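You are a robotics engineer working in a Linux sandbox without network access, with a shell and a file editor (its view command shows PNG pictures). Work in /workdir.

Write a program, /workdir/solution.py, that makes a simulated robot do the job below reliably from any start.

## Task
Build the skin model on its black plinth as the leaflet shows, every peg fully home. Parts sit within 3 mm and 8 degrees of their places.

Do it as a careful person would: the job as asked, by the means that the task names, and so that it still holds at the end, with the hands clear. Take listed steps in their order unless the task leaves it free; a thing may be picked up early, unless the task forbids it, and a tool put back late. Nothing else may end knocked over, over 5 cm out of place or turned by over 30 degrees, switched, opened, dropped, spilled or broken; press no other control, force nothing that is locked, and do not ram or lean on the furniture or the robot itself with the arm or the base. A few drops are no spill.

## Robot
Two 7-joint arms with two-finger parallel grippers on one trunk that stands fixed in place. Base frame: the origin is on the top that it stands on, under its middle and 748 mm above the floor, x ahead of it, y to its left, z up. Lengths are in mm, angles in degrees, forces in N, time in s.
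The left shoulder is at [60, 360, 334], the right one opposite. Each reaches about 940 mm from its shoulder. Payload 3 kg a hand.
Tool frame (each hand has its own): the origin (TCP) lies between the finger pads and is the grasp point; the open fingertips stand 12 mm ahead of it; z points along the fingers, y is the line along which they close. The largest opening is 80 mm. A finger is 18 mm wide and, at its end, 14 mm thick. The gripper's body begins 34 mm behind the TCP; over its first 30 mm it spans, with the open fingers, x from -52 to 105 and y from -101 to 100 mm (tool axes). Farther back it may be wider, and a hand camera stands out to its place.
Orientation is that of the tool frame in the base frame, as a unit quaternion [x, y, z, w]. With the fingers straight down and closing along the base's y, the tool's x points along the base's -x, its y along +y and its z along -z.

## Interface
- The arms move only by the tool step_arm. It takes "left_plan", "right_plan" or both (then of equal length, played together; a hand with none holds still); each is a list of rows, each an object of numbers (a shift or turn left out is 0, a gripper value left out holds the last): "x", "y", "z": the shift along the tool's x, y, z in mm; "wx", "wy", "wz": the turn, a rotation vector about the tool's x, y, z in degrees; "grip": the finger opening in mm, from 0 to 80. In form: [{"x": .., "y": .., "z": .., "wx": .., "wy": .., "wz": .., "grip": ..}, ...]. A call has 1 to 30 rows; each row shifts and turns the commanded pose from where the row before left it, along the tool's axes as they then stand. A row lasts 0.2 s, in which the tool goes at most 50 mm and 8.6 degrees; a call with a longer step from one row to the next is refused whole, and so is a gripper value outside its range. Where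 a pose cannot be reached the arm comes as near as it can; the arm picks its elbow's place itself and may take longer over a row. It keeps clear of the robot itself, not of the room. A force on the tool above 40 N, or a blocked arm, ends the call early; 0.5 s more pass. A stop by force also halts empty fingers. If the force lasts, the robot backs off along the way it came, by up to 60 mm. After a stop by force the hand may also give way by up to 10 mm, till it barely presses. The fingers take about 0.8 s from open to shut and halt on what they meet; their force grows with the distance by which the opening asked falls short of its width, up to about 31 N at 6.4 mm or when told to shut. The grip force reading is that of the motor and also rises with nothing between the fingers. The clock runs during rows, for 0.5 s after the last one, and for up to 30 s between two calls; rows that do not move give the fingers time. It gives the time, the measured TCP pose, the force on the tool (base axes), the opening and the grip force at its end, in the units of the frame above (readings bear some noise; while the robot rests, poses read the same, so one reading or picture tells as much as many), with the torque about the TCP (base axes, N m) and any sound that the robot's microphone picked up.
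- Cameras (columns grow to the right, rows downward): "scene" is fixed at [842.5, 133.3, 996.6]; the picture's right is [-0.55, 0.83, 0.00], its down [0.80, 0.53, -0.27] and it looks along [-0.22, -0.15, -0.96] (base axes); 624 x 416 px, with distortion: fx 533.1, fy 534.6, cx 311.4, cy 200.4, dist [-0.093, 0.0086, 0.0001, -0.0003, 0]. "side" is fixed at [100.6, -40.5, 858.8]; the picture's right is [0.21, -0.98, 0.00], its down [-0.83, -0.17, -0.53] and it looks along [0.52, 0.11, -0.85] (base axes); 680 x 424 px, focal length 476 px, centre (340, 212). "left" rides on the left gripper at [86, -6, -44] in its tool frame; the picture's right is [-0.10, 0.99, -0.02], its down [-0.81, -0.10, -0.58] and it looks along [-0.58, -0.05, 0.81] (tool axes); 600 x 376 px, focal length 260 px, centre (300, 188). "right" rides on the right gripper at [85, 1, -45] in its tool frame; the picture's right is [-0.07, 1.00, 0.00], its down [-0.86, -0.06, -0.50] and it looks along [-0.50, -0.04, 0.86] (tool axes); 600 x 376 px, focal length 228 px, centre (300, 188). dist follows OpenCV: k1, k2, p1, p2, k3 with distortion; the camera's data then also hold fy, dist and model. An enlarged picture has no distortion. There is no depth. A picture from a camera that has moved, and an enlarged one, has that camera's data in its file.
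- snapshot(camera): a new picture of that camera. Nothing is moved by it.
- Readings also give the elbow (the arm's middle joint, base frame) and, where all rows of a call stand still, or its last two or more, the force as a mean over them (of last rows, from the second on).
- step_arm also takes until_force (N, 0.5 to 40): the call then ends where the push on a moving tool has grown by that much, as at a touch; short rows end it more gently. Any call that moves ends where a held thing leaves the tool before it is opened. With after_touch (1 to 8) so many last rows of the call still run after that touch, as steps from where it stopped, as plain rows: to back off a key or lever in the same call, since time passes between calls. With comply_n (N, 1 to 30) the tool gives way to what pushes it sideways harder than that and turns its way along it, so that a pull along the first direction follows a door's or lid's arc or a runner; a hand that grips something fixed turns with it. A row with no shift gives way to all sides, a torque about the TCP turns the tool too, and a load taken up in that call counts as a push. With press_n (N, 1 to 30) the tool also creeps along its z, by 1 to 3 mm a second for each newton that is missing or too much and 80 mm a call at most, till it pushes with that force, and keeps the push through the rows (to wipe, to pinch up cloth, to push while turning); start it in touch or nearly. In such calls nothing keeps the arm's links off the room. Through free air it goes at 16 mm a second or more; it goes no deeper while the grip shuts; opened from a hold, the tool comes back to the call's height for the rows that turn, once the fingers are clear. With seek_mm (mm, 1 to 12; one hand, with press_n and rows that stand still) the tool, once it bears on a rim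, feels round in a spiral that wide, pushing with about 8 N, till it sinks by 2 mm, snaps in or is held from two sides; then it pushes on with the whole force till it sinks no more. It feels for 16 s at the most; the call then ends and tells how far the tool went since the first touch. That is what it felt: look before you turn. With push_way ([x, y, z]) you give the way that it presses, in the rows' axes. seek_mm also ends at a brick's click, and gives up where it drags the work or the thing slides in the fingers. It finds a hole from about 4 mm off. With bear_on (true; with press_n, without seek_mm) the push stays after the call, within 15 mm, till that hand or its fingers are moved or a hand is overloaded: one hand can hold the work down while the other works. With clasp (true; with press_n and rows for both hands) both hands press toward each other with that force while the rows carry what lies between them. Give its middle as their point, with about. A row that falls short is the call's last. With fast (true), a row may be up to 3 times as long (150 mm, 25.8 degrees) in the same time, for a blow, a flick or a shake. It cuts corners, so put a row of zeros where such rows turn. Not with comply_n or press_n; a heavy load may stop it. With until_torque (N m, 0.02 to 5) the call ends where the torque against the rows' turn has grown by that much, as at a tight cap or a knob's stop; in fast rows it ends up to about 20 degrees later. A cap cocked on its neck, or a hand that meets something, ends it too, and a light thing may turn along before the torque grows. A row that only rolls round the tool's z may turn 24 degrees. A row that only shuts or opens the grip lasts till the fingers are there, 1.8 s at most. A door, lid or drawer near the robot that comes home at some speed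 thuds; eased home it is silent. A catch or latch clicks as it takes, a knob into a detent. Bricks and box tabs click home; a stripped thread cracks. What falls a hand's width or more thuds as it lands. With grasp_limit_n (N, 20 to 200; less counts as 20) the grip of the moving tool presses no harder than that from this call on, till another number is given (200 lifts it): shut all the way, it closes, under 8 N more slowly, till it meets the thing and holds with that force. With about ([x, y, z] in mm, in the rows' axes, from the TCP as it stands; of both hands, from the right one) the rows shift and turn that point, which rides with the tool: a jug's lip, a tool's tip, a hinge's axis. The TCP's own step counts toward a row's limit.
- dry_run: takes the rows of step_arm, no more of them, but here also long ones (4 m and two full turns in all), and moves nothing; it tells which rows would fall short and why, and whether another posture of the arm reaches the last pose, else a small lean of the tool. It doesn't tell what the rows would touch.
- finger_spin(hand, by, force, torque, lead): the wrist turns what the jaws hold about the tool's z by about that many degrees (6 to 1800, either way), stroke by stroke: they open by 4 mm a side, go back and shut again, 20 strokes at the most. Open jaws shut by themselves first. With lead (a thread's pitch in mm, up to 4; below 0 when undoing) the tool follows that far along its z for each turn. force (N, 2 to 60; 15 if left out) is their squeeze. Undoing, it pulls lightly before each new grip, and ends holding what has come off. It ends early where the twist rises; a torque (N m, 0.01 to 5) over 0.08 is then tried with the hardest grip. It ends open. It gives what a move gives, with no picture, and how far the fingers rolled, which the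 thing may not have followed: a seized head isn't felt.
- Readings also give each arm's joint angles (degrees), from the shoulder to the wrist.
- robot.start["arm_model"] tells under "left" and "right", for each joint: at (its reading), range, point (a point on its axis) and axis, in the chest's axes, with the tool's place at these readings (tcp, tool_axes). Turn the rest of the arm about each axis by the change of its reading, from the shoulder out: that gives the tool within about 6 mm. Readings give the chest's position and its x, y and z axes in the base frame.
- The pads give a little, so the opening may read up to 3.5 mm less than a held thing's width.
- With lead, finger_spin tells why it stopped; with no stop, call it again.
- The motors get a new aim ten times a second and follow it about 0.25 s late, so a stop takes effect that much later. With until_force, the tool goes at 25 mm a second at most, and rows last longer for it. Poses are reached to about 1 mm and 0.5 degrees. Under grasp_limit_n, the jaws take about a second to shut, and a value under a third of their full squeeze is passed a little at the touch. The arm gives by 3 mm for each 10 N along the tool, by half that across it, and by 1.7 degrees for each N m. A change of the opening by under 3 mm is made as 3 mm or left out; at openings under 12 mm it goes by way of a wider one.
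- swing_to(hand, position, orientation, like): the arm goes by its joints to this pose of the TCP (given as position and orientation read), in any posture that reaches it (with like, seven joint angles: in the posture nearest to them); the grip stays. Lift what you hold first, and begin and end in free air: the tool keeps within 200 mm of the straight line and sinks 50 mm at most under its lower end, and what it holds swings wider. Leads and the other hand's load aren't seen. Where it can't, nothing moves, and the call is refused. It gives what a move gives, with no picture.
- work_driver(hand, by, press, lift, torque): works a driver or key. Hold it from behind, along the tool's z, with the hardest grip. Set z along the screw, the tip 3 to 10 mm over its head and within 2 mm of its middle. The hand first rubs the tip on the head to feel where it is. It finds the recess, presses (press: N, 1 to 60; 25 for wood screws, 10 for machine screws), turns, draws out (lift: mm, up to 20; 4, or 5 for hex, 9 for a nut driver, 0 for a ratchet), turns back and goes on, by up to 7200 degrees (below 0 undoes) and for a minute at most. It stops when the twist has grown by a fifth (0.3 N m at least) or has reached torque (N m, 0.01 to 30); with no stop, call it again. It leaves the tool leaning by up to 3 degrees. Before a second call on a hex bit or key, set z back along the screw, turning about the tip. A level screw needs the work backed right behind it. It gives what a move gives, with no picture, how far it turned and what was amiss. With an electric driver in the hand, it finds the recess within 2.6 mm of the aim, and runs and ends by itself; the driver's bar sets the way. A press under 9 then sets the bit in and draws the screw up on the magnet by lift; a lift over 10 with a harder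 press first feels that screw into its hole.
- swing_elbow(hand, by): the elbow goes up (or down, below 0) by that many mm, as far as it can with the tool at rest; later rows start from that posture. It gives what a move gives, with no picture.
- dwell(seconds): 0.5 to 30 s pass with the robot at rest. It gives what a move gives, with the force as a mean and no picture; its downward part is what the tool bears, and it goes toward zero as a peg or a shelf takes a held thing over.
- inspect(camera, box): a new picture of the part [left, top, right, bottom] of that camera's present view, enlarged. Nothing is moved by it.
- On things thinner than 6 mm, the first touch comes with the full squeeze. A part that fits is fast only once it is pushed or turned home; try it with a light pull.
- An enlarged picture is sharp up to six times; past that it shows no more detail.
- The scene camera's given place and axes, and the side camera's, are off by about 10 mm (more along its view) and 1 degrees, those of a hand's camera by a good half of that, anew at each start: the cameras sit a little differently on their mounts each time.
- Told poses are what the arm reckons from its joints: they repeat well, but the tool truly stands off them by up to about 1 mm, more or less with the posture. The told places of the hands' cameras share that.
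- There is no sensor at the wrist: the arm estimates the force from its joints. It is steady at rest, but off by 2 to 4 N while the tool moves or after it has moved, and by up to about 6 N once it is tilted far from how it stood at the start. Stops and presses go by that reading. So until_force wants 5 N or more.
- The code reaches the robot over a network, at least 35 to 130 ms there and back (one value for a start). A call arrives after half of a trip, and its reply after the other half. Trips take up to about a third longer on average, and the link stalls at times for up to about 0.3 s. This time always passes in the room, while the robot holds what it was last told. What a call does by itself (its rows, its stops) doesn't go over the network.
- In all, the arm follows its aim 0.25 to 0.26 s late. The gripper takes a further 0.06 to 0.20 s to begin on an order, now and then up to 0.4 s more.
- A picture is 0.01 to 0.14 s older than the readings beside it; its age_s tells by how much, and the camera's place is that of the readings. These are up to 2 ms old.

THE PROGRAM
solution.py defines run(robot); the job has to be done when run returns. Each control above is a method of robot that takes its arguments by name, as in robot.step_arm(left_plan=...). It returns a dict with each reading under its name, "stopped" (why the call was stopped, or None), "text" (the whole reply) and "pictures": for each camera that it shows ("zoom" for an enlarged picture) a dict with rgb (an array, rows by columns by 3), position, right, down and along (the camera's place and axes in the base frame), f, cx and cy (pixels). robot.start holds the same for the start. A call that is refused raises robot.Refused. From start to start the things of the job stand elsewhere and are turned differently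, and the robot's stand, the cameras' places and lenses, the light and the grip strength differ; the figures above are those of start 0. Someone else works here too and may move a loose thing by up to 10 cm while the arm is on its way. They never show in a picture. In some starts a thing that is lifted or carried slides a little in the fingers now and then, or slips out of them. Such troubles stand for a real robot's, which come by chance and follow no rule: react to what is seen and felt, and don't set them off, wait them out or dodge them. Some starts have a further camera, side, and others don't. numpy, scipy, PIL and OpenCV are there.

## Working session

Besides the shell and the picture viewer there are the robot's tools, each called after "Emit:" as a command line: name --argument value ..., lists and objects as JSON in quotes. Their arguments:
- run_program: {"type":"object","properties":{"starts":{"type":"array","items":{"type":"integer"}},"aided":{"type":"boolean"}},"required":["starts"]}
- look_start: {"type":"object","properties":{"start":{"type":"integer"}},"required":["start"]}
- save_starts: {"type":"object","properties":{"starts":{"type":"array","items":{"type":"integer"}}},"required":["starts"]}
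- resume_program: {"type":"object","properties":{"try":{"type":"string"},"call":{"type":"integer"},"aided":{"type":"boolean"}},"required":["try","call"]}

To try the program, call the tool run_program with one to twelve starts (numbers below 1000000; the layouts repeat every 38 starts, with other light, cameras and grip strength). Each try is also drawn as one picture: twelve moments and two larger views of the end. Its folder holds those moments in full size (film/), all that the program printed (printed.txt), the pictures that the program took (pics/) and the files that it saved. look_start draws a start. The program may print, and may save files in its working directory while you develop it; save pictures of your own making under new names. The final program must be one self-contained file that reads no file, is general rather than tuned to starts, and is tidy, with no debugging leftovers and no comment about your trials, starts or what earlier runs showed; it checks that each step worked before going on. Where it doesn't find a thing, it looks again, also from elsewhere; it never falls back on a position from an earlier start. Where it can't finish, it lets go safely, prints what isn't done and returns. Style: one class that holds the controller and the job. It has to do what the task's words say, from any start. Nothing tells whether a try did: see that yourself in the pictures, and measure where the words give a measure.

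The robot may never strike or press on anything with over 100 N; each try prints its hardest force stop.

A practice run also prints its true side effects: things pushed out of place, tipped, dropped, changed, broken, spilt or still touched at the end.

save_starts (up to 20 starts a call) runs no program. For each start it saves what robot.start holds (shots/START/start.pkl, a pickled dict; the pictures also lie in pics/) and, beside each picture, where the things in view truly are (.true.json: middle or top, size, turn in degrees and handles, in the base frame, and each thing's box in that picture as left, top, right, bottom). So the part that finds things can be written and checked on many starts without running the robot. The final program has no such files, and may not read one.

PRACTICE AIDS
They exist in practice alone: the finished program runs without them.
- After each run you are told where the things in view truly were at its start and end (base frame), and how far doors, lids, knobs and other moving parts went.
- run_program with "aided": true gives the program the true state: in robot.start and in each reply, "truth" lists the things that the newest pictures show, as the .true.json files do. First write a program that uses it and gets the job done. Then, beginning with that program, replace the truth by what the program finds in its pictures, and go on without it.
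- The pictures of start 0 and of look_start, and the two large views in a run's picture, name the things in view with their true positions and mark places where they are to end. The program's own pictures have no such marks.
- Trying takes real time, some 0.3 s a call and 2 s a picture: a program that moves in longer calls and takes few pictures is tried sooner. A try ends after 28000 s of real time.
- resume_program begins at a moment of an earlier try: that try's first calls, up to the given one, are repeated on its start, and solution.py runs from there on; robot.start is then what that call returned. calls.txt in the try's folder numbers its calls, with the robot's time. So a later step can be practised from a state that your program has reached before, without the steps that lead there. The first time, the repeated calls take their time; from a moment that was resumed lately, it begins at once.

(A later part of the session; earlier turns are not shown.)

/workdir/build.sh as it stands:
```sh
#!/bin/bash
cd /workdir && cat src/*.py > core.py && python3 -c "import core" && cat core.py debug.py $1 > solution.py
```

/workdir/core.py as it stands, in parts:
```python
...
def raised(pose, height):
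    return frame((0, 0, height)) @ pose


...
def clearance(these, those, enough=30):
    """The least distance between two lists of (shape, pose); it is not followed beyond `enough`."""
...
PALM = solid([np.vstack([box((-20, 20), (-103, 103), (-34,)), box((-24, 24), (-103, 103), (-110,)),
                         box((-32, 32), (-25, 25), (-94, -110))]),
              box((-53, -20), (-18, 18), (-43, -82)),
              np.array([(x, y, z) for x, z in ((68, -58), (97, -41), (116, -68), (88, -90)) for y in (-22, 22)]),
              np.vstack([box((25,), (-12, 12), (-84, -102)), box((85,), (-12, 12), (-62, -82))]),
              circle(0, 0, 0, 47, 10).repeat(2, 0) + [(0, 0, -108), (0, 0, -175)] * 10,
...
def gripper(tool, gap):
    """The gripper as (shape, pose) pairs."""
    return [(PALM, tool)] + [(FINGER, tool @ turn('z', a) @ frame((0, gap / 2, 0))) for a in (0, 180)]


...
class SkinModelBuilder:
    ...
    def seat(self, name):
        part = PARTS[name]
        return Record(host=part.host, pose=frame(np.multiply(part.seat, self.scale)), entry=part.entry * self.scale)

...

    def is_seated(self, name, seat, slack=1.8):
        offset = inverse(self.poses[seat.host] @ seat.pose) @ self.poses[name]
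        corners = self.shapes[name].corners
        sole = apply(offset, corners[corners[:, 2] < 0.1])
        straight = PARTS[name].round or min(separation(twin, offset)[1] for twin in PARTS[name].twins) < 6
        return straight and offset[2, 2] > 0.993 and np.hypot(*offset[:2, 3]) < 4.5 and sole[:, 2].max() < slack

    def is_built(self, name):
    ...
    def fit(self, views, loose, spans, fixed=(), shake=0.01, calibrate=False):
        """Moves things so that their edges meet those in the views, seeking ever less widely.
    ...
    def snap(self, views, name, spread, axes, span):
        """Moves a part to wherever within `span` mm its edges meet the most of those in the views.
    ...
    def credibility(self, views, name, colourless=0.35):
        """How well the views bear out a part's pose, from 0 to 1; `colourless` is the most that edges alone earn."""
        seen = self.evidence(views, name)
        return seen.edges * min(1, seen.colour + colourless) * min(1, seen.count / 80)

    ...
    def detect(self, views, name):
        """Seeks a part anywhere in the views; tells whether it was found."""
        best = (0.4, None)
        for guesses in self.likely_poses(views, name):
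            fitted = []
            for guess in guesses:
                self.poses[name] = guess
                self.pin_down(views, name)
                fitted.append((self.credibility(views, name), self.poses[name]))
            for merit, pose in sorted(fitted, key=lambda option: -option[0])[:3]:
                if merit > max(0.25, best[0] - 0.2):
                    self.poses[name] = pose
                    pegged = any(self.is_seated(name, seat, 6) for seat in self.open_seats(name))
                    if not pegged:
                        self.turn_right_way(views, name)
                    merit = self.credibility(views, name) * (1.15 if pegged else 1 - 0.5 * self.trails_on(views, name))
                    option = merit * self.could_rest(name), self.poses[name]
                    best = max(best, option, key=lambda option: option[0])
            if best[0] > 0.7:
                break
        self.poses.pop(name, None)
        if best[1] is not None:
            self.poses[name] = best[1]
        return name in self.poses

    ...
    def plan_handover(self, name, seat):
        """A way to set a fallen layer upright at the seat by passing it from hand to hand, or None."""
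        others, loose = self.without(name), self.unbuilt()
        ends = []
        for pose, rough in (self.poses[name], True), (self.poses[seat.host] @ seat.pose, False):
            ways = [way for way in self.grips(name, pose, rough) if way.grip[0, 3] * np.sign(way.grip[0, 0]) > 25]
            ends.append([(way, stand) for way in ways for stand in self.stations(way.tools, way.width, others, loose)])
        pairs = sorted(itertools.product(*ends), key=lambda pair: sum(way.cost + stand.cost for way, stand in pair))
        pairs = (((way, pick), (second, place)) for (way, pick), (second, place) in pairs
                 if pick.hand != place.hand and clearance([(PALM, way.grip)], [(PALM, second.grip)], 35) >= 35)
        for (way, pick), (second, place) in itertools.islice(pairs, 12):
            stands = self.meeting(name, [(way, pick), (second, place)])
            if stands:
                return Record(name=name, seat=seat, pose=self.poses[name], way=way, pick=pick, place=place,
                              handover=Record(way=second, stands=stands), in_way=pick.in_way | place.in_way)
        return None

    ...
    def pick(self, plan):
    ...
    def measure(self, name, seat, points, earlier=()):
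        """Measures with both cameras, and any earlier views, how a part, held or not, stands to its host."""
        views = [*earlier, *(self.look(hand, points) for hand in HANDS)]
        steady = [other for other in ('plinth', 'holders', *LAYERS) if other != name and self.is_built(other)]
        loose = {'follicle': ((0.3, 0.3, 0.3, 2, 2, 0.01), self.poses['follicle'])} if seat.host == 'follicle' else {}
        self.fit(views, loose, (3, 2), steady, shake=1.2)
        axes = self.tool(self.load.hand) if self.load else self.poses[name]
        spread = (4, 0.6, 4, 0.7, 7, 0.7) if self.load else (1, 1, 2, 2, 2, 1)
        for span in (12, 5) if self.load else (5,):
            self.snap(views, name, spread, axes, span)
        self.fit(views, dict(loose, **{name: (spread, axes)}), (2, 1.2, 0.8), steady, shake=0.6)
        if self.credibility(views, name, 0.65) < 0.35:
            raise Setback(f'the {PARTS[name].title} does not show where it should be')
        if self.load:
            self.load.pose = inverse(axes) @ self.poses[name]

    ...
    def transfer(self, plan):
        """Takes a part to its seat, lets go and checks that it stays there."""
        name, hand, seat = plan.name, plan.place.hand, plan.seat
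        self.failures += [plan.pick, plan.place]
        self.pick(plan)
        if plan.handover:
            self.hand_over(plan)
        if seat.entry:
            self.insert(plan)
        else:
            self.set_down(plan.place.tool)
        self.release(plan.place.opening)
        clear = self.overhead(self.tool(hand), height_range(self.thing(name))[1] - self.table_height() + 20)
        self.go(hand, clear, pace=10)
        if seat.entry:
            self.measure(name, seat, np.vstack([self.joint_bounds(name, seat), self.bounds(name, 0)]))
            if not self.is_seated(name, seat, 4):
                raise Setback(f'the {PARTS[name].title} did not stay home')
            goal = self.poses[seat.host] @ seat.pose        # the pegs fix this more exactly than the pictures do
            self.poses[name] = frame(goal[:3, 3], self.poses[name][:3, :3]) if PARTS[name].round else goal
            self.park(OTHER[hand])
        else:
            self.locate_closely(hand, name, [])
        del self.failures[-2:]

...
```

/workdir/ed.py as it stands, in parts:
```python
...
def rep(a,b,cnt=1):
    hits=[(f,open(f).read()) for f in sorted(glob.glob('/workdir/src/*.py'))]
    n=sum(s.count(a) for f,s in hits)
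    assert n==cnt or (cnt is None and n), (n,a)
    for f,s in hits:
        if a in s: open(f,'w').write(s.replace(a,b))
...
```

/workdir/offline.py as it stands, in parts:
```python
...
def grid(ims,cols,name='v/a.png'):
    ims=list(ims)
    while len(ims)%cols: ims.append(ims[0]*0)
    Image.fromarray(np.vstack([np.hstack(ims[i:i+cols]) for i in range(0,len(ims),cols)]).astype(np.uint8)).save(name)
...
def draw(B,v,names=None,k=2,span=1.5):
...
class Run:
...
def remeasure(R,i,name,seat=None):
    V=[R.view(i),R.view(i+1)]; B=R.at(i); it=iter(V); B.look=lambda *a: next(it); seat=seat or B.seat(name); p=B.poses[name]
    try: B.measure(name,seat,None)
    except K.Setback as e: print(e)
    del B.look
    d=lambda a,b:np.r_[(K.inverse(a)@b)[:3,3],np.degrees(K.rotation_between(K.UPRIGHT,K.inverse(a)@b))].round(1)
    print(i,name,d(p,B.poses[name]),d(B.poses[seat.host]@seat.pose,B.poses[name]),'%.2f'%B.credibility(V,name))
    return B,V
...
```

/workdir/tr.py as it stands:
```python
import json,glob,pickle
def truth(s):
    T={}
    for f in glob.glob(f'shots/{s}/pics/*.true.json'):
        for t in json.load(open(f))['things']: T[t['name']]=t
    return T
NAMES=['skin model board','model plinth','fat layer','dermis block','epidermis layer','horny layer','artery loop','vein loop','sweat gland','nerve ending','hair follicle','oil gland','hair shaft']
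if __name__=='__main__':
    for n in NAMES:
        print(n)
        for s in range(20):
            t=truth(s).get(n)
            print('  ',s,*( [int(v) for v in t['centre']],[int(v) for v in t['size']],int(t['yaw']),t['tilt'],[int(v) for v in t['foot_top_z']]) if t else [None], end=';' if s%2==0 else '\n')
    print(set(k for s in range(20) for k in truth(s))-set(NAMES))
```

```bash
cd /workdir && sed -n 45,100p src/20_arm.py; sed -n 1,125p src/30_pictures.py
```

```text
        links[:, j] = links[:, j - 1] @ links[:, j]
    return (links[:, 6] @ arm.tool, np.einsum('njab,jb->nja', links[..., :3, :3], arm.axes),
            np.einsum('njab,jb->nja', links[..., :3, :3], arm.points) + links[..., :3, 3])


def reach(arm, poses, joints, rounds=40, ease=0.25):
    """Joint angles for the poses, searched from the given ones, and how many degrees they keep
    from the limits (-1 where the pose isn't reached).  `ease` draws the elbow up."""
    poses, joints = np.array(poses), np.array(joints, float)
    for step in range(rounds + 1):
        tools, axes, points = forward(arm, joints)
        error = np.c_[(poses[:, :3, 3] - tools[:, :3, 3]) / 300, rotation_between(tools, poses)]
        if step == rounds:
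            break
        columns = np.concatenate([np.cross(axes, tools[:, None, :3, 3] - points) / 300, axes], 2)
        wish = np.clip(joints, arm.low + 25, arm.high - 25) - joints * [1, 1, 1.5, 1, 1.1, 1, 1]
        wish = np.radians(wish) * ease * (step < rounds - 6)
        rest = error - np.einsum('nja,nj->na', columns, wish)
        gram = np.swapaxes(columns, 1, 2) @ columns + 0.002 * np.eye(6)
        change = np.degrees(wish + (columns @ np.linalg.solve(gram, rest[..., None]))[..., 0])
        joints += change / np.maximum(1, np.abs(change).max(1, keepdims=True) / 20)
        joints = np.clip(joints, arm.low, arm.high)
    margin = np.minimum(joints - arm.low, arm.high - joints).min(1)
    margin = np.min([margin, joints[:, 3] - 32, 125 - abs(joints[:, 4])], 0)    # no stretched elbow, no flipped wrist
    return joints, np.where(np.abs(error).max(1) < 0.003, margin, -1)


def postures(arm, tools):
    """The easiest elbow-up joint angles for each tool pose, and their margins."""
    tools = np.array(tools)
    x, y, _ = (tools[:, :3, 3] - arm.points[0]).T
    bearings = np.degrees(np.arctan2(y, x)) * arm.axes[0, 2]
    seeds = [(bearing, 15, 0, 110, 0, 55, roll) for bearing in bearings for roll in (-150, -45, 60)]
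    joints, margins = reach(arm, tools.repeat(3, axis=0), seeds, 30)
    best = margins.reshape(-1, 3).argmax(1) + 3 * np.arange(len(tools))
    return joints[best], margins[best]


def follow(arm, joints, poses):
    """Yields the joint angles and their margin as the arm goes through the poses."""
    for pose in poses:
        (joints,), (margin,) = reach(arm, [pose], [joints], 10)
        yield joints, margin


def limb(arm, joints):
    """The arm from its foot to its hand as a string of (shape, pose) beads."""
    (tool,), (axes,), ((shoulder, _, _, elbow, wrist, _, last),) = forward(arm, joints)
    bulge = -78 * np.sign(shoulder[1]) * axes[5]
    places = [*np.linspace(shoulder * (1, 1, 0), shoulder, 4), *np.linspace(shoulder, elbow, 5)[1:-1],
              *np.linspace(elbow, wrist, 7), last - 106 * tool[:3, 2]]
    return [(KNUCKLE, frame(place)) for place in places] + [(HUB, frame(place + bulge)) for place in (places[-4], wrist)]


# ---------------------------------------------------------------- pictures

# Hue, saturation and brightness, with the bare table as neutral and of brightness 1.
COLOURS = {
    'board': ((160, 225), (0.12, 0.48), (0.5, 9)),
    'plinth': ((-90, 400), (-1, 0.35), (-1, 0.56)),
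    'fat': ((35, 62), (0.33, 2), (0.3, 9)),
    'dermis': ((-38, 19), (0.15, 0.45), (0.25, 9)),
    'epidermis': ((-3, 31), (0.28, 0.66), (0.15, 9)),
    'horny': ((13, 54), (0.11, 0.4), (0.3, 9)),
    'artery': ((-18, 11), (0.42, 2), (0.15, 9)),
    'vein': ((208, 238), (0.44, 2), (0.2, 9)),
    'nerve': ((-90, 400), (-1, 0.15), (0.5, 9)),
    'sweat': ((125, 175), (0.32, 2), (0.2, 9)),
    'follicle': ((256, 302), (0.26, 2), (0.25, 9)),
    'oil': ((18, 40), (0.52, 2), (0.25, 9)),
    'hair': ((-90, 400), (-1, 0.45), (-1, 0.85)),
    'table': ((-90, 400), (-1, 0.12), (0.48, 9)),
}
TINTS = [(1, 1, 1), (1, 1, 1), (1, 1.03, 0.96), (1, 0.97, 1.04)]
PROFILE = 22        # the most steps that are taken to either side of an edge


def read_camera(picture):
    axes = Rotation.from_matrix(np.array([picture['right'], picture['down'], picture['along']]).T)
    return Record(pose=frame(picture['position'], axes.as_matrix()), f=float(picture['f']),
                  centre=np.array([picture['cx'], picture['cy']]) - 0.5, size=np.array(picture['rgb'].shape[1::-1]))


def develop(view, white):
    """Prepares a picture: `tones` for finding edges, `hsv` for telling colours."""
    rgb = view.rgb.astype(np.float32)
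    soft = cv2.GaussianBlur(rgb, (0, 0), 0.7)
    red, green, blue = soft.transpose(2, 0, 1)
    view.tones = np.dstack([rgb.mean(2) + 25, 1.5 * (red - green), 1.2 * (blue - green)])
    view.hsv = cv2.cvtColor(soft / white.astype(np.float32), cv2.COLOR_RGB2HSV)
    view.hsv[..., 0] = (view.hsv[..., 0] + 50) % 360 - 50
    view.masks = {}


def grain(view):
    """For each pixel, the direction across the edge there as a vector at twice its angle, up to 1 long."""
    if 'grain' not in view.masks:
        size = view.f / 250
        tones = cv2.GaussianBlur(view.tones, (0, 0), 0.7 * size)
        down, right = np.array(np.gradient(tones, axis=(0, 1))) / tones[..., :1] * np.float32(size)
        doubled = np.dstack([(right ** 2 - down ** 2).sum(2), 2 * (right * down).sum(2)])
        slope = np.linalg.norm(doubled, axis=2) ** 0.5
        crest = slope - cv2.morphologyEx(slope, cv2.MORPH_OPEN, np.ones((2 * int(1.5 * size) + 1,) * 2, np.uint8))
        view.masks['grain'] = unit(doubled) * np.clip(3 * (crest - 0.7 * np.median(slope)) / (slope + 0.02), 0, 1)[..., None]
    return view.masks['grain']


def colour_mask(view, name):
    """How well each pixel has the thing's colour, from 0 to 255."""
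    if name not in view.masks:
        mask = 255
        for channel, (low, high), soft in zip(view.hsv.transpose(2, 0, 1), COLOURS[name], (8, 0.08, 0.14)):
            mask = mask * np.clip(np.minimum(channel - low, high - channel) / soft + 0.5, 0, 1)
        brightness, width = view.hsv[..., 2], 2 * int(view.f / 32) + 1
        if name == 'hair':          # a thin streak that is darker than both its sides
            beside = cv2.morphologyEx(brightness, cv2.MORPH_CLOSE, np.ones((width, width), np.uint8))
            mask = mask * np.clip((0.85 - brightness / (beside + 1e-3)) / 0.15, 0, 1)
        if name == 'nerve':         # as pale as the table, but never far from an edge
            edges = np.linalg.norm(cv2.GaussianBlur(grain(view), (0, 0), width / 16), axis=2) > 0.3
            mask = mask * cv2.dilate(np.uint8(edges), np.ones((width, width), np.uint8))
        view.masks[name] = mask.astype(np.uint8)
    return view.masks[name]


def project(view, points):
    """Pixels of the points, their depths, and which of them lie in the picture."""
    local = apply(inverse(view.pose), points)
    depth = np.maximum(local[..., 2], 1)
    pixels = view.f * local[..., :2] / depth[..., None] + view.centre
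    return pixels, depth, (depth > 20) & (pixels > 3).all(-1) & (pixels < view.size - 4).all(-1)


def sample(image, pixels):
    flat = pixels.reshape(len(pixels), -1, 2).astype(np.float32)
    values = cv2.remap(image, flat, None, cv2.INTER_LINEAR, borderMode=cv2.BORDER_REPLICATE)
    return values.reshape(pixels.shape[:-1] + image.shape[2:]).astype(np.float32)


def in_sight(view, points, screens):
    seen = project(view, points)[2]
    for shape, pose in view.screens + screens:
        if seen.any():
            seen[seen] = ~screened(shape, pose, points[seen], view.pose[:3, 3], 2 if shape is PALM or shape is FINGER else -0.7)
    return seen


def visible_edges(view, shape, pose, screens):
    """Points on the shape's edges that show in the view, the edges' directions (with the shape on
    their one and same side) and which of them lie on its silhouette."""
    points, directions, left, right = shape.edges.transpose(1, 0, 2)
    rays = unit(apply(inverse(pose), view.pose[:3, 3]) - points)
    facing = np.array([(left * rays).sum(1), (right * rays).sum(1)])
    bend = (left * right).sum(1)
    rim = facing[0] * facing[1] < 0
    across = np.cross(rays, directions)
    keep = (rim | (facing.min(0) > 0.08) & ((bend < 0.8) | (bend > 0.9999))) & (np.linalg.norm(across, axis=1) > 0.2)
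    directions = directions * np.where((across * (left + right)).sum(1) < 0, -1, 1)[:, None]
    points, directions, rim = apply(pose, points[keep]), directions[keep] @ pose[:3, :3].T, rim[keep]
    seen = in_sight(view, points, screens)
    seen[seen] = ~screened(shape, pose, points[seen], view.pose[:3, 3], -0.06)
    return points[seen], directions[seen], rim[seen]


def match_edges(view, name, shape, pose, screens, span):
    """Seeks the picture's edges up to `span` mm beside the shape's.  Gives the edge points, the
    directions across them, the size of a pixel there, how far that way the likeliest edge lies and its
    strength, and as a `profile` in steps of `stride` how likely an edge is at each distance."""
    points, directions, rim = visible_edges(view, shape, pose, screens)
    if len(points) < 4:
        return None
    across = unit(np.cross(view.pose[:3, 3] - points, directions))
    pixels = project(view, points)[0]
    along = unit(project(view, points + 0.1 * directions)[0] - pixels)
    shift = (project(view, points + 0.1 * across)[0] - pixels) * 10
    shift -= along * (shift * along).sum(1, keepdims=True)
    pixel = 1 / np.linalg.norm(shift, axis=1)
    count = int(np.clip(np.median(span / pixel) / 0.7, 4, PROFILE))
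```

```bash
cd /workdir && cat offline.py ed.py d.sh par.sh bench.py bshow.py
```

```text
import pickle,cv2,numpy as np,time
from PIL import Image
import core as K
from tr import truth
np.set_printoptions(precision=2,suppress=True,linewidth=200)
TN={'fat':'fat layer','dermis':'dermis block','epidermis':'epidermis layer','horny':'horny layer','artery':'artery loop','vein':'vein loop','sweat':'sweat gland','nerve':'nerve ending','follicle':'hair follicle','oil':'oil gland','hair':'hair shaft','plinth':'model plinth'}
def tposes(s):
    T=truth(s); sc=T['model plinth']['size'][0]/270; out={}
    for n,m in TN.items():
        t=T[m]
        if t['tilt']<8: out[n]=K.frame(t['centre'])@K.turn('z',t['yaw'])@K.frame(-sc*K.SHAPES[n].middle)
    out['board']=out['holders']=out['plinth']@K.frame((0,40*sc,0))
    return out,sc
def grid(ims,cols,name='v/a.png'):
    ims=list(ims)
    while len(ims)%cols: ims.append(ims[0]*0)
    Image.fromarray(np.vstack([np.hstack(ims[i:i+cols]) for i in range(0,len(ims),cols)]).astype(np.uint8)).save(name)
class Fake:
    def __init__(s,n): s.start=pickle.load(open(f'shots/{n}/start.pkl','rb'))
    def snapshot(s,camera): return s.start
    def inspect(s,camera,box): return {'pictures':{'zoom':s.start['pictures'][camera]}}
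def load(s):
    B=K.SkinModelBuilder(Fake(s)); V=[]
    for p in pickle.load(open(f'runs/010_start{s}/log.pkl','rb'))[1:]:
        B.state.update(p['st']); V.append(B.as_view(p['cam'],p))
    return B,V
def err(B,n,t):
    P=B.poses[n]; c=B.middle(n); yaw=np.degrees(np.arctan2(P[1,0],P[0,0])); tilt=np.degrees(np.arccos(P[2,2]))
    m=180 if n in('vein','artery') else 360
    dy=(yaw-t['yaw']+m/2)%m-m/2 if n in('vein','artery','fat','dermis','epidermis','horny','plinth') else 0
    return np.r_[c-t['centre'],dy,tilt-t['tilt']]
def draw(B,v,names=None,k=2,span=1.5):
    im=cv2.resize(v.rgb,None,fx=k,fy=k,interpolation=cv2.INTER_CUBIC)
    for n in names or B.poses:
        m=B.edges_of(v,n,span)
        if m is None: continue
        ok=m.strength*np.exp(-(m.offset/np.hypot(.6,.7*m.pixel))**4)>.5
        for q,o in zip(K.project(v,m.points)[0],ok): cv2.circle(im,tuple(((q+.5)*k-.5).round().astype(int)),1,(0,255,0) if o else (255,0,255),-1)
    return im

def world(s):
    B=K.SkinModelBuilder(Fake(s)); T=truth(s); tp,sc=tposes(s); B.rescale(sc); B.poses=tp
    for n in K.PARTS:
        t=T[TN[n]]
        if n not in tp:
            R=K.turn('z',t['yaw'])@K.turn('x',t['tilt'] if t['tilt']>45 else 0); tp[n]=K.frame(t['centre'])@R@K.frame(-sc*K.SHAPES[n].middle)
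    tp['table']=K.frame((0,0,tp['plinth'][2,3]-8*sc))
    l=[t for k,t in T.items() if 'leaflet' in k]
    c=l[0]['centre'] if l else (220,0)
    tp['leaflet']=K.frame((c[0]+100,c[1],tp['table'][2,3]))
    g=K.grid_points(np.argwhere(np.ones(K.GRID_SIZE[::-1])),0); B.table=B.bare=((abs(g[:,1])<490)&(g[:,0]<tp['board'][0,3]+175)).reshape(K.GRID_SIZE[::-1])
    if os.path.exists(f'w/{s}.pkl'): B.poses,sc,B.table,B.bare=pickle.load(open(f'w/{s}.pkl','rb')); B.rescale(sc)
    return B
def pdesc(p):
    if not p: return None
    g=K.inverse(p.pose)@p.pick.tool
    return '%s %s c%.1f x%.0f z%.0f p%.0f o%.0f/%.0f %s'%(p.name,p.pick.hand[0]+'>'*bool(p.handover)+'R'*bool(p.way.slack),getattr(p,'cost',0),g[0,3],g[2,3],np.degrees(np.arccos(np.clip(-g[2,2],-1,1))),p.pick.opening-p.way.width,p.place.opening-p.way.width,p.in_way or '')
import glob,copy,os,sys
class Run:
    def __init__(s,d):
        s.d=d=glob.glob(f'runs/{d}')[0]; s.meta,s.marks=pickle.load(open(d+'/meta.pkl','rb')); s.start=pickle.load(open(d+'/start.pkl','rb'))
        s.files=sorted((f for f in glob.glob(d+'/pics/*.png')),key=lambda f:int(os.path.basename(f).split('_')[0]))[-len(s.meta):]
        s.B=K.SkinModelBuilder(s)
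    def snapshot(s,camera): return Fake(0).start
    def inspect(s,camera,box): return Fake(0).inspect(camera,box)
    def at(s,i,mem=None):
        m=copy.deepcopy(mem or s.meta[i][2]); s.B.state.update(m.pop('state')); vars(s.B).update(m); s.B.rescale(s.B.scale)
        for k in s.marks:
            if k[1]<=i: s.B.table,s.B.bare=k[3:5]
        return s.B
    def view(s,i):
        s.at(i); h,p,_=s.meta[i]; return s.B.as_view(h,dict(p,rgb=np.array(Image.open(s.files[i]).convert('RGB'))),p.get('cast',1))
    def views(s,a,b):
        V=[s.view(i) for i in range(a,b)]; return s.at(a),V
def remeasure(R,i,name,seat=None):
    V=[R.view(i),R.view(i+1)]; B=R.at(i); it=iter(V); B.look=lambda *a: next(it); seat=seat or B.seat(name); p=B.poses[name]
    try: B.measure(name,seat,None)
    except K.Setback as e: print(e)
    del B.look
    d=lambda a,b:np.r_[(K.inverse(a)@b)[:3,3],np.degrees(K.rotation_between(K.UPRIGHT,K.inverse(a)@b))].round(1)
    print(i,name,d(p,B.poses[name]),d(B.poses[seat.host]@seat.pose,B.poses[name]),'%.2f'%B.credibility(V,name))
    return B,V
import re
def meas_list(R):
    out=[]; name=None
    for l in open(R.d+'/dbg.txt'):
        m=re.search(r'PLAN (\w+)->(\w+)',l)
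        if m: name,host=m.groups()
        m=re.search(r'#(\d+) +meas',l)
        if m and host!='holders': out.append((name,int(m.group(1))-2))
    return out
def first(d):
    R=Run(d); V=[R.view(i) for i in range(16)]; B=R.at(16,R.marks[0][2])
    for v in V: v.pose=v.pose@B.mount_error[v.hand]; K.develop(v,B.white[v.hand])
    return B,V
def firsts():
    return sorted({int(d.split('start')[1]):d[5:] for d in sorted(glob.glob('runs/0[1-9]*')) if d>'runs/013' and os.path.exists(d+'/meta.pkl') and open(d+'/dbg.txt').read().count('#16 surveyed') and 'RESUMED' not in open(d+'/dbg.txt').read()}.items())
def topview(B,c,extra=(),r=170,k=1.2):
    im=np.zeros((int(2*r*k),)*2+(3,),np.uint8); px=lambda p:np.int32(np.c_[c[1]-p[:,1]+r,c[0]-p[:,0]+r]*k)
    cv2.fillConvexPoly(im,cv2.convexHull(px(K.grid_points(np.argwhere(B.table),0))),(200,200,200))
    col={'board':(130,160,190),'holders':(250,250,250),'plinth':(40,40,40),'fat':(220,200,40),'dermis':(230,150,150),'epidermis':(190,110,70),'horny':(220,190,140),'artery':(220,20,20),'vein':(30,60,220),'nerve':(255,255,220),'sweat':(20,170,80),'follicle':(150,70,190),'oil':(240,140,0),'hair':(0,0,0),'leaflet':(160,160,160)}
    def pieces(sh,P):
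        pts=sh.skin; h=np.maximum.reduceat(pts@sh.planes[:,:3].T+sh.planes[:,3],sh.starts,axis=-1)
        return [cv2.convexHull(px(K.apply(P,pts[m<.05]))) for m in h.T if (m<.05).any()]
    for n in col:
        if n in B.poses:
            for h in pieces(B.shapes[n],B.poses[n]): cv2.fillConvexPoly(im,h,col[n]); cv2.polylines(im,[h],True,tuple(int(v*.7) for v in col[n]))
    for sh,P in extra:
        for h in pieces(sh,P)[:1]: cv2.polylines(im,[h],True,(255,0,255))
    return im
def marked(s):
    d,i=s.split(':'); R=Run(d); m=[m for m in R.marks if m[1]<=int(i)][-1]; return R.at(min(m[1],len(R.meta)),m[2])
import glob
def rep(a,b,cnt=1):
    hits=[(f,open(f).read()) for f in sorted(glob.glob('/workdir/src/*.py'))]
    n=sum(s.count(a) for f,s in hits)
    assert n==cnt or (cnt is None and n), (n,a)
    for f,s in hits:
        if a in s: open(f,'w').write(s.replace(a,b))
def sub(a,b,new):
    "replace from marker a up to marker b (None: end of file)"
    hits=[(f,open(f).read()) for f in sorted(glob.glob('/workdir/src/*.py'))]; hits=[(f,s) for f,s in hits if a in s]
    assert len(hits)==1 and hits[0][1].count(a)==1,(len(hits),a)
    f,s=hits[0]; i=s.index(a); j=s.index(b,i+1) if b else len(s); open(f,'w').write(s[:i]+new+s[j:])
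#!/bin/bash
grep -v "detect.*cred 0.[6-9]" runs/$1/dbg.txt | sed -E 's/stopped in row ([0-9]+) \([a-z]+ hand\): /r\1 /; s/the force on the tool changed by as much as[a-z ]*/touch /; s/ +/ /g; s/\[ /[/g; s/ \]/]/g; s/-0\.([] ])/0\1/g; s/([0-9])\.([] ])/\1\2/g; s/([-[ ])0\./\1./g; s/unbuilt .(.[a-z]*.).*/next \1/; s/^ ?[0-9]+ [0-9]+ //' | cut -c1-140
#!/bin/bash
export OMP_NUM_THREADS=1 OPENBLAS_NUM_THREADS=1
f=$1; shift; printf '%s\n' "$@" | xargs -P2 -I{} sh -c "python3 $f {} > /tmp/par_{}.txt 2>&1"; for s in "$@"; do cat /tmp/par_$s.txt; done
from offline import *
import sys
cases=pickle.load(open('w/cases.pkl','rb')); k=int(sys.argv[1]); out=[]; R=None
for d,n,host,idx,home,p in cases[k::2]:
    odd=(d,n,idx[0]) in (('016_start6','vein',42),('016_start16','dermis',121))
    if host=='holders' or home!=2 and not odd: continue
    if not R or R.d!='runs/'+d: R=Run(d)
    B=R.at(idx[home or 2]); end=B.tool(B.load.hand); B=R.at(idx[0]); load=B.load; load.taken=load.pose; hp=B.poses[host]; E=[]
    if home is None: end=B.tool_over(B.seat(n),0)
    def e():
        s=B.seat(n); o=K.inverse(hp@s.pose)@end@load.pose; return np.r_[o[:3,3],np.degrees(o[:2,2])]
    E.append(e())
    for i in idx[:3]:
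        V=[R.view(i),R.view(i+1)]; B=R.at(i); it=iter(V); B.look=lambda *a: next(it); B.load=load; B.poses[host]=hp; B.poses[n]=B.tool(load.hand)@load.pose
        try: B.measure(n,B.seat(n),None)
        except K.Setback as x: print(d,n,x)
        del B.look; hp=B.poses[host]; E.append(e())
    out.append((d,n,p,np.array(E)))
pickle.dump(out,open(f'/tmp/bench{k}.pkl','wb'))
import pickle,numpy as np,sys
np.set_printoptions(precision=1,suppress=True,linewidth=200)
o=pickle.load(open('/tmp/bench0.pkl','rb'))+pickle.load(open('/tmp/bench1.pkl','rb'))
for grp in (('fat',),('vein','artery'),('nerve',),('sweat','follicle'),('oil',),('hair',),('dermis','epidermis','horny')):
    E=np.array([c[3] for c in o if c[1] in grp]); print('%-8s'%grp[0],len(E),*[np.sqrt((E[:,k]**2).mean(0)) for k in range(4)],'zmean',E[:,:,2].mean(0))
for d,n,p,E in o:
    if np.hypot(*E[2:,:2].T).max()>float(sys.argv[1]): print(d,n,p,*E[:,:3])
```

```bash
cd /workdir && cat > a.py <<'EOF'
from ed import *
rep("""        for span in (12, 5) if self.load else (5,):
            self.snap(views, name, spread, axes, span)
        self.fit(views, dict(loose,""","""        expected, options = self.poses[name], []
        for slide in (0, 7, 14, 21) if self.load else (0,):     # a load may have slid down in the fingers
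            self.poses[name] = raised(expected, -slide)
            for span in (12, 5) if self.load else (5,):
                self.snap(views, name, spread, axes, span)
            options.append((self.credibility(views, name, 0.65) - slide / 200, self.poses[name]))
            if options[-1][0] > 0.7:
                break
        self.poses[name] = max(options, key=lambda option: option[0])[1]
        self.fit(views, dict(loose,""")
rep("""                 if pick.hand != place.hand and clearance([(PALM, way.grip)], [(PALM, second.grip)], 35) >= 35)""",
"""                 if pick.hand != place.hand and clearance(gripper(way.grip, way.width), gripper(second.grip, 80), 35) >= 35)""")
EOF
python3 a.py && ./build.sh && cat > a.py <<'EOF'
from offline import *
R=Run('019_start19')
for i in (88,90,92,94,96): 
    try: remeasure(R,i,'follicle')
    except Exception as e: print(i,'x',e)
EOF
python3 a.py; ./d.sh 019_start19 | grep -A22 "PLAN follicle" | head -60; ./d.sh 019_start14 | grep -A22 "PLAN hair->fol" | head -70
```

```text
88 follicle [-0.4  0.1  0.3  0.1  0.3  0.2] [ 357.6  105.1  -39.8    0.3    0.  -112.8] 0.77
90 follicle [-0.6  0.3  0.8  0.1  0.1  0.1] [ 358.1  105.5  -39.2    0.6    0.1 -112.4] 0.76
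92 follicle [-13.8  -1.1 -16.    0.2  10.5  -0.2] [ 14.2   0.4  13.1 -16.7   0.4 179.1] 0.65
the hair follicle does not show where it should be
94 follicle [-2.8  1.9 -9.4  2.   0.4  0.4] [ 361.   106.8  -32.5    2.3   -1.6 -111.9] 0.10
the hair follicle does not show where it should be
96 follicle [-2.4 -1.6  4.4 -1.5 -0.3 -0. ] [ 357.5  107.7  -18.7   -0.7    1.4 -112.3] 0.08
#88 PLAN follicle->fat l c0.2 x-0 z66 p0 o28/28 [525.4 376.5 37.6]
#89 close [-.4 .1 .1 .2 .5 .4] .82
#91 close [-.4 .2 .8 0 .2 .2] .78
#92 grasp 10.7 11.6 ev .70 162
#92 watch [769.4 -176 186.6] gap 10.1
#94 meas [-9.3 1.5 3.6 .6 5.8 .2] seat [-9.7 2.2 32.7 .7 6 .3] .39
#94 stop left r2 touch [587.6 6.6 131.8] [1 .7 -.1]
#94 SETBACK the left hand met something on its way [588 7 132] [770 -176 187]
#94 stop left r3 touch [528.2 374.6 79] [-.1 -.1 -.3]
#94 survey
#110 still artery True .42
#110 still nerve True .45
#110 still follicle False .04
#110 surveyed; missing [] next 'follicle'
#110 PLAN follicle->fat l c8.5 x-13 z64 p45 o28/28 [493.2 389.7 9.7]
#111 close [-.3 .2 .1 0 .3 .1] .87
#113 close [.4 .1 .1 -.1 -.9 .2] .86
#113 stop left r9 touch [472.4 409 14.9] [.1 -1.5 .1]
#114 grasp 10.7 11.6 ev .80 127
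#114 route refused
#114 route refused
#114 route refused
#114 route refused
#114 route refused
#114 route refused
#114 route refused
#114 route refused
#114 route refused
#114 route refused
#114 SETBACK there is no way to carry the hair follicle
#114 stop left r11 touch [472.9 408.2 15.8] [-1.1 -1.5 .9]
#114 survey
#130 still artery True .43
#130 still nerve True .45
#130 still follicle False .84
#130 surveyed; missing [] next 'follicle'
#130 PLAN follicle->fat l c9.2 x13 z64 p70 o28/28 [496.2 391.7 9.7]
#131 close [0 -.1 -.1 -.2 0 0] .86
#133 close [1.5 0 -.2 .3 -2 -.2] .82
#133 stop left r9 touch [475.3 409.4 15] [.4 .3 .8]
#134 grasp 10.3 11.6 ev .65 93
#134 watch [716.4 -120.8 185.4] gap 10.3
#136 meas [-2.4 -.3 .2 -.3 2 -.1] seat [-3.3 0 28.3 -.5 2.1 0] .71
#138 meas [-.5 1.2 1.2 .9 .8 -.5] seat [-.9 1.3 18.5 .7 .6 -.6] .72
#138 stop left r9 touch [579.5 8 105.1] [.2 -.8 .5]
#140 meas [.3 -1 -.2 -.6 -.4 -.5] seat [0 -.6 1.6 -.5 -.4 -.5] .75
#142 meas [0 0 -.2 .6 .6 -.3] seat [0 -.6 1.4 0 .2 -.7] .78
#142 PLAN oil->follicle l c0.9 x0 z14 p0 o40/40 [654.2 332.3 7.1]
#143 close [-.1 0 .1 -.2 0 -.8] .65
#145 close [0 .4 -.2 .9 .4 -.4] .72
#146 grasp 22.9 24.1 ev .64 126
#146 stop left r21 the held thing left the tool; the commanded [537.3 56.5 125.7] [-.4 1.1 -.9]
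#146 SETBACK the oil gland slipped out of the fingers [537 56 126] [400 -540 330]
#146 survey
#162 still artery True .43
#162 still nerve True .46
#162 surveyed; missing [] next 'oil'
#162 PLAN oil->follicle l c2.6 x0 z17 p12 o40/40 [515.5 70.4 14.9]
#163 close [-.1 -.2 .1 -.3 .2 -.1] .72
#149 PLAN hair->follicle l c0.2 x0 z67 p0 o21/21 [461.6 219.6 48.7]
#150 close [.6 .1 0 -.1 -.2 .1] .92
#152 close [0 0 -.1 0 0 0] .91
#153 grasp 4.8 4.7 ev .90 61
#153 watch [737.8 -183.3 263.2] gap 4.8
#155 meas [-1 -.3 -.1 -.1 .2 -.7] seat [-1 -.4 45.7 .1 .1 -.9] .97
#157 meas [0 .1 -.2 .1 .1 0] seat [-.4 .3 33.8 0 .3 0] .92
#157 stop left r20 touch [606.1 40.2 148] [-.3 -.7 -.9]
#159 meas [.2 -.4 .3 -.2 -.3 -1.1] seat [-.3 .1 2 -.1 .6 -1.2] .52
#161 meas [.1 .3 -.4 .1 .1 0] seat [0 0 41.2 -.2 0 -1.2] .97
#162 watch [540.5 -210.8 257.9] gap 4.8
#164 meas [-.4 .1 0 0 0 0] seat [0 .3 34.8 -.2 -.4 .1] .98
#164 feel None
#164 stop left r18 touch [606.1 39.3 148] [0 .2 -.3]
#166 meas [.6 0 .9 .1 -.6 0] seat [-.1 .7 2.7 1.1 -.1 .2] .57
#168 meas [-.3 .2 -.7 0 0 1.3] seat [.1 -.3 41 .4 -.5 1.5] .97
#169 watch [736.9 -183.5 257.1] gap 4.8
#171 meas [.2 -.2 .3 0 .3 0] seat [1.2 .4 33.7 -.1 .1 0] .92
#171 feel None
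#173 SETBACK the hair shaft does not show where it should be
#173 meas [-3.6 .6 -.5 .7 6.5 .1] seat [-6.2 1.7 -10.7 2.9 6.7 .3] .29
#173 SETBACK the left hand fell short of its aim [606 40 138] [400 -540 330]
#173 survey
--
#189 PLAN hair->follicle l c6.4 x-13 z67 p52 o21/21 [522 427.9 -.9]
#190 close [0 -.2 .3 -.1 0 0] .97
#192 close [0 .2 0 0 0 .1] .97
#192 stop left r7 touch [510.2 448.4 12.1] [1 -.5 -.3]
#193 grasp 3.8 4.7 ev .94 116
#193 route refused
#193 route refused
#193 route refused
#193 route refused
#193 route refused
#193 watch [738.6 -91.5 235.9] gap 3.8
#195 meas [-.1 .2 -.9 .3 -.5 -.1] seat [.7 3.8 45.1 -1.8 .3 -.2] .96
#197 meas [.2 .1 .2 0 .2 0] seat [.5 -.2 34.2 0 -.1 .3] .97
#197 stop left r18 touch [612.8 50.6 148.7] [-.3 1.7 .6]
#199 meas [0 -.5 -.3 -.6 -.2 .1] seat [-.2 .4 .9 -.3 -.3 -.1] .88
#201 meas [-.1 -.5 -1 1.6 .7 0] seat [-.2 -.5 -.1 1.9 .4 -.2] .80
#201 PLAN dermis->fat l c4.7 x-17 z54 p12 o42/42 [532.4 -172.3 35.7]
#202 close [-.1 -.7 -.1 .1 .2 0] .97
#204 close [.1 .3 .5 .2 -.2 0] .95
#205 grasp 26.0 26.1 ev .92 55
#205 stop left r4 the held thing left the tool; the commanded p [458.9 -141.4 125.9] [1.7 -1.3 -1.6]
#205 SETBACK the dermis block slipped out of the fingers [459 -141 126] [400 -540 330]
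#205 survey
```

```bash
cd /workdir && cat > a.py <<'EOF'
from offline import *
R=Run('019_start19')
B,V=remeasure(R,92,'follicle')
ims=[draw(B,v,['follicle'],1) for v in V]
R=Run('019_start14')
B,V=remeasure(R,171,'hair')
ims+=[draw(B,v,['hair'],1) for v in V]
grid(ims,2)
EOF
python3 a.py; sed -n '/#171/,/#189 PLAN/p' runs/019_start14/dbg.txt | cut -c1-170
```

```text
92 follicle [-13.8  -1.1 -16.    0.2  10.5  -0.2] [ 14.2   0.4  13.1 -16.7   0.4 179.1] 0.65
the hair shaft does not show where it should be
171 hair [-3.6  0.6 -0.5  0.7  6.5  0.1] [   6.4   -0.1  -10.7   10.2   -2.8 -164.4] 0.29
1696  751 #171    meas [ 0.2 -0.2  0.3  0.   0.3 -0. ] seat [ 1.2  0.4 33.7 -0.1  0.1 -0. ] 0.92
1701  754 #171    feel None
1721  760 #173 SETBACK the hair shaft does not show where it should be
1721  760 #173    meas [-3.6  0.6 -0.5  0.7  6.5  0.1] seat [ -6.2   1.7 -10.7   2.9   6.7   0.3] 0.29
1740  765 #173 SETBACK the left hand fell short of its aim [606.  40. 138.] [ 400. -540.  330.]
1780  785 #173 survey
1826  827 #189    still follicle True 0.27
1826  827 #189    still oil True 0.42
1826  827 #189    still hair False 0.16
1854  827 #189    detect hair [522.  427.9  -0.9] up -0.01 cred 0.94
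1854  827 #189 surveyed; missing [] unbuilt ['hair', 'dermis', 'epidermis', 'horny']
1861  827 #189 PLAN hair->follicle l c6.4 x-13 z67 p52 o21/21 [522.  427.9  -0.9]
```

View /workdir/v/a.png

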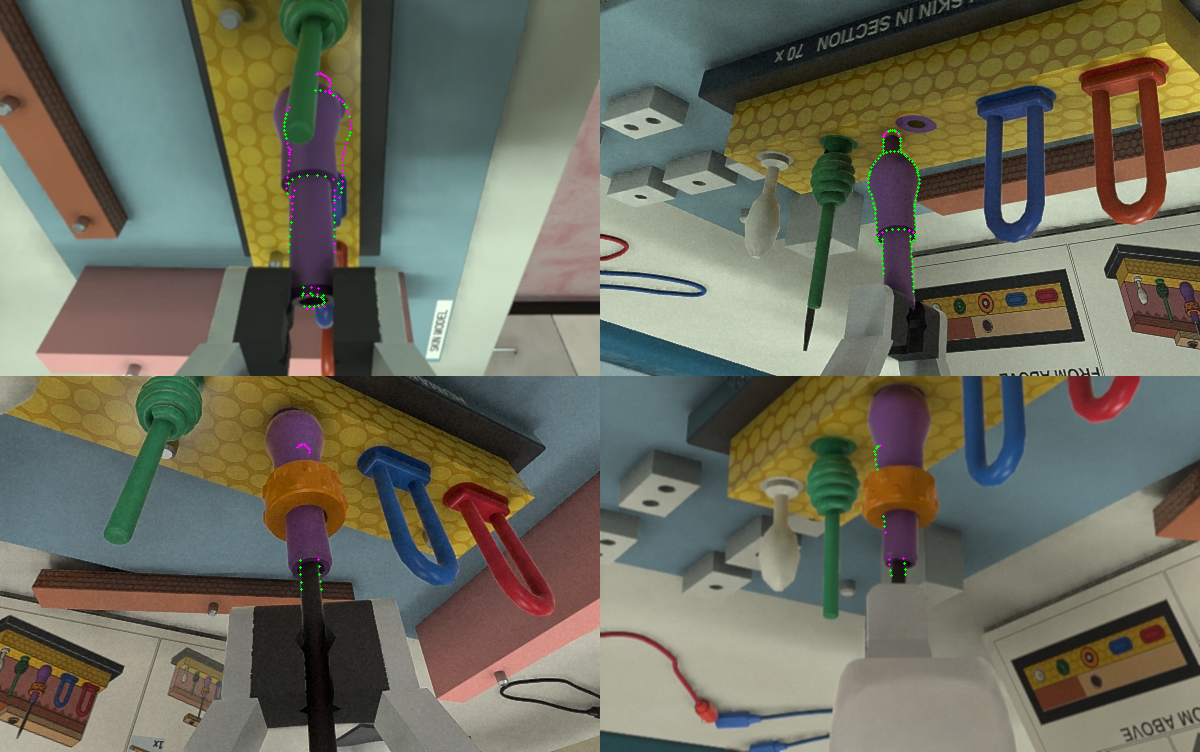

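```bash
cd /workdir && cat > a.py <<'EOF'
from ed import *
rep("def is_seated(self, name, seat, slack=1.8):","def is_seated(self, name, seat, slack=0):")
rep("""        return straight and offset[2, 2] > 0.993 and np.hypot(*offset[:2, 3]) < 4.5 and sole[:, 2].max() < slack
""","""        home = sole[:, 2].max() < 1 + seat.entry / 10 + slack
        return straight and home and offset[2, 2] > 0.993 and np.hypot(*offset[:2, 3]) < 4.5
""")
rep("self.is_seated(name, seat, 6)","self.is_seated(name, seat, 4)")
rep("if not self.is_seated(name, seat, 4):","if not self.is_seated(name, seat, 2):")
EOF
python3 a.py && ./build.sh; grep -h "still" runs/01[89]_*/dbg.txt | awk '{print $5,$6,$7}' | sort | awk '{k=$1" "$2; a[k]=a[k]" "$3} END{for(k in a) print k, substr(a[k],1,150)}' | sort; grep -E "still (hair|follicle|nerve|oil) (True 0.2|False 0.[12])" runs/01[89]_*/dbg.txt
```

```text
artery False  0.12 0.14 0.25 0.44
artery True  0.42 0.43 0.43 0.46 0.50
epidermis False  0.03 0.04 0.26
follicle False  0.04 0.12 0.49 0.68 0.84
follicle True  0.27 0.40 0.43 0.45 0.45 0.45 0.45 0.46 0.46 0.47 0.48 0.48 0.49 0.49 0.49 0.49 0.50
hair False  0.16
hair True  0.24 0.34 0.37
horny False  0.03 0.63 0.81
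horny True  0.49
nerve True  0.45 0.45 0.46 0.46 0.46 0.47 0.47 0.49
oil True  0.39 0.41 0.42 0.42 0.43 0.43 0.44 0.45 0.45 0.45 0.47 0.47 0.48 0.49 0.49 0.50
sweat True  0.48
vein True  0.44 0.45 0.45 0.47 0.48 0.49
runs/018_start3/dbg.txt:2074  821 #181    still hair True 0.24
runs/019_start14/dbg.txt:1328  543 #118    still follicle False 0.12
runs/019_start14/dbg.txt:1826  827 #189    still follicle True 0.27
runs/019_start14/dbg.txt:1826  827 #189    still hair False 0.16
```

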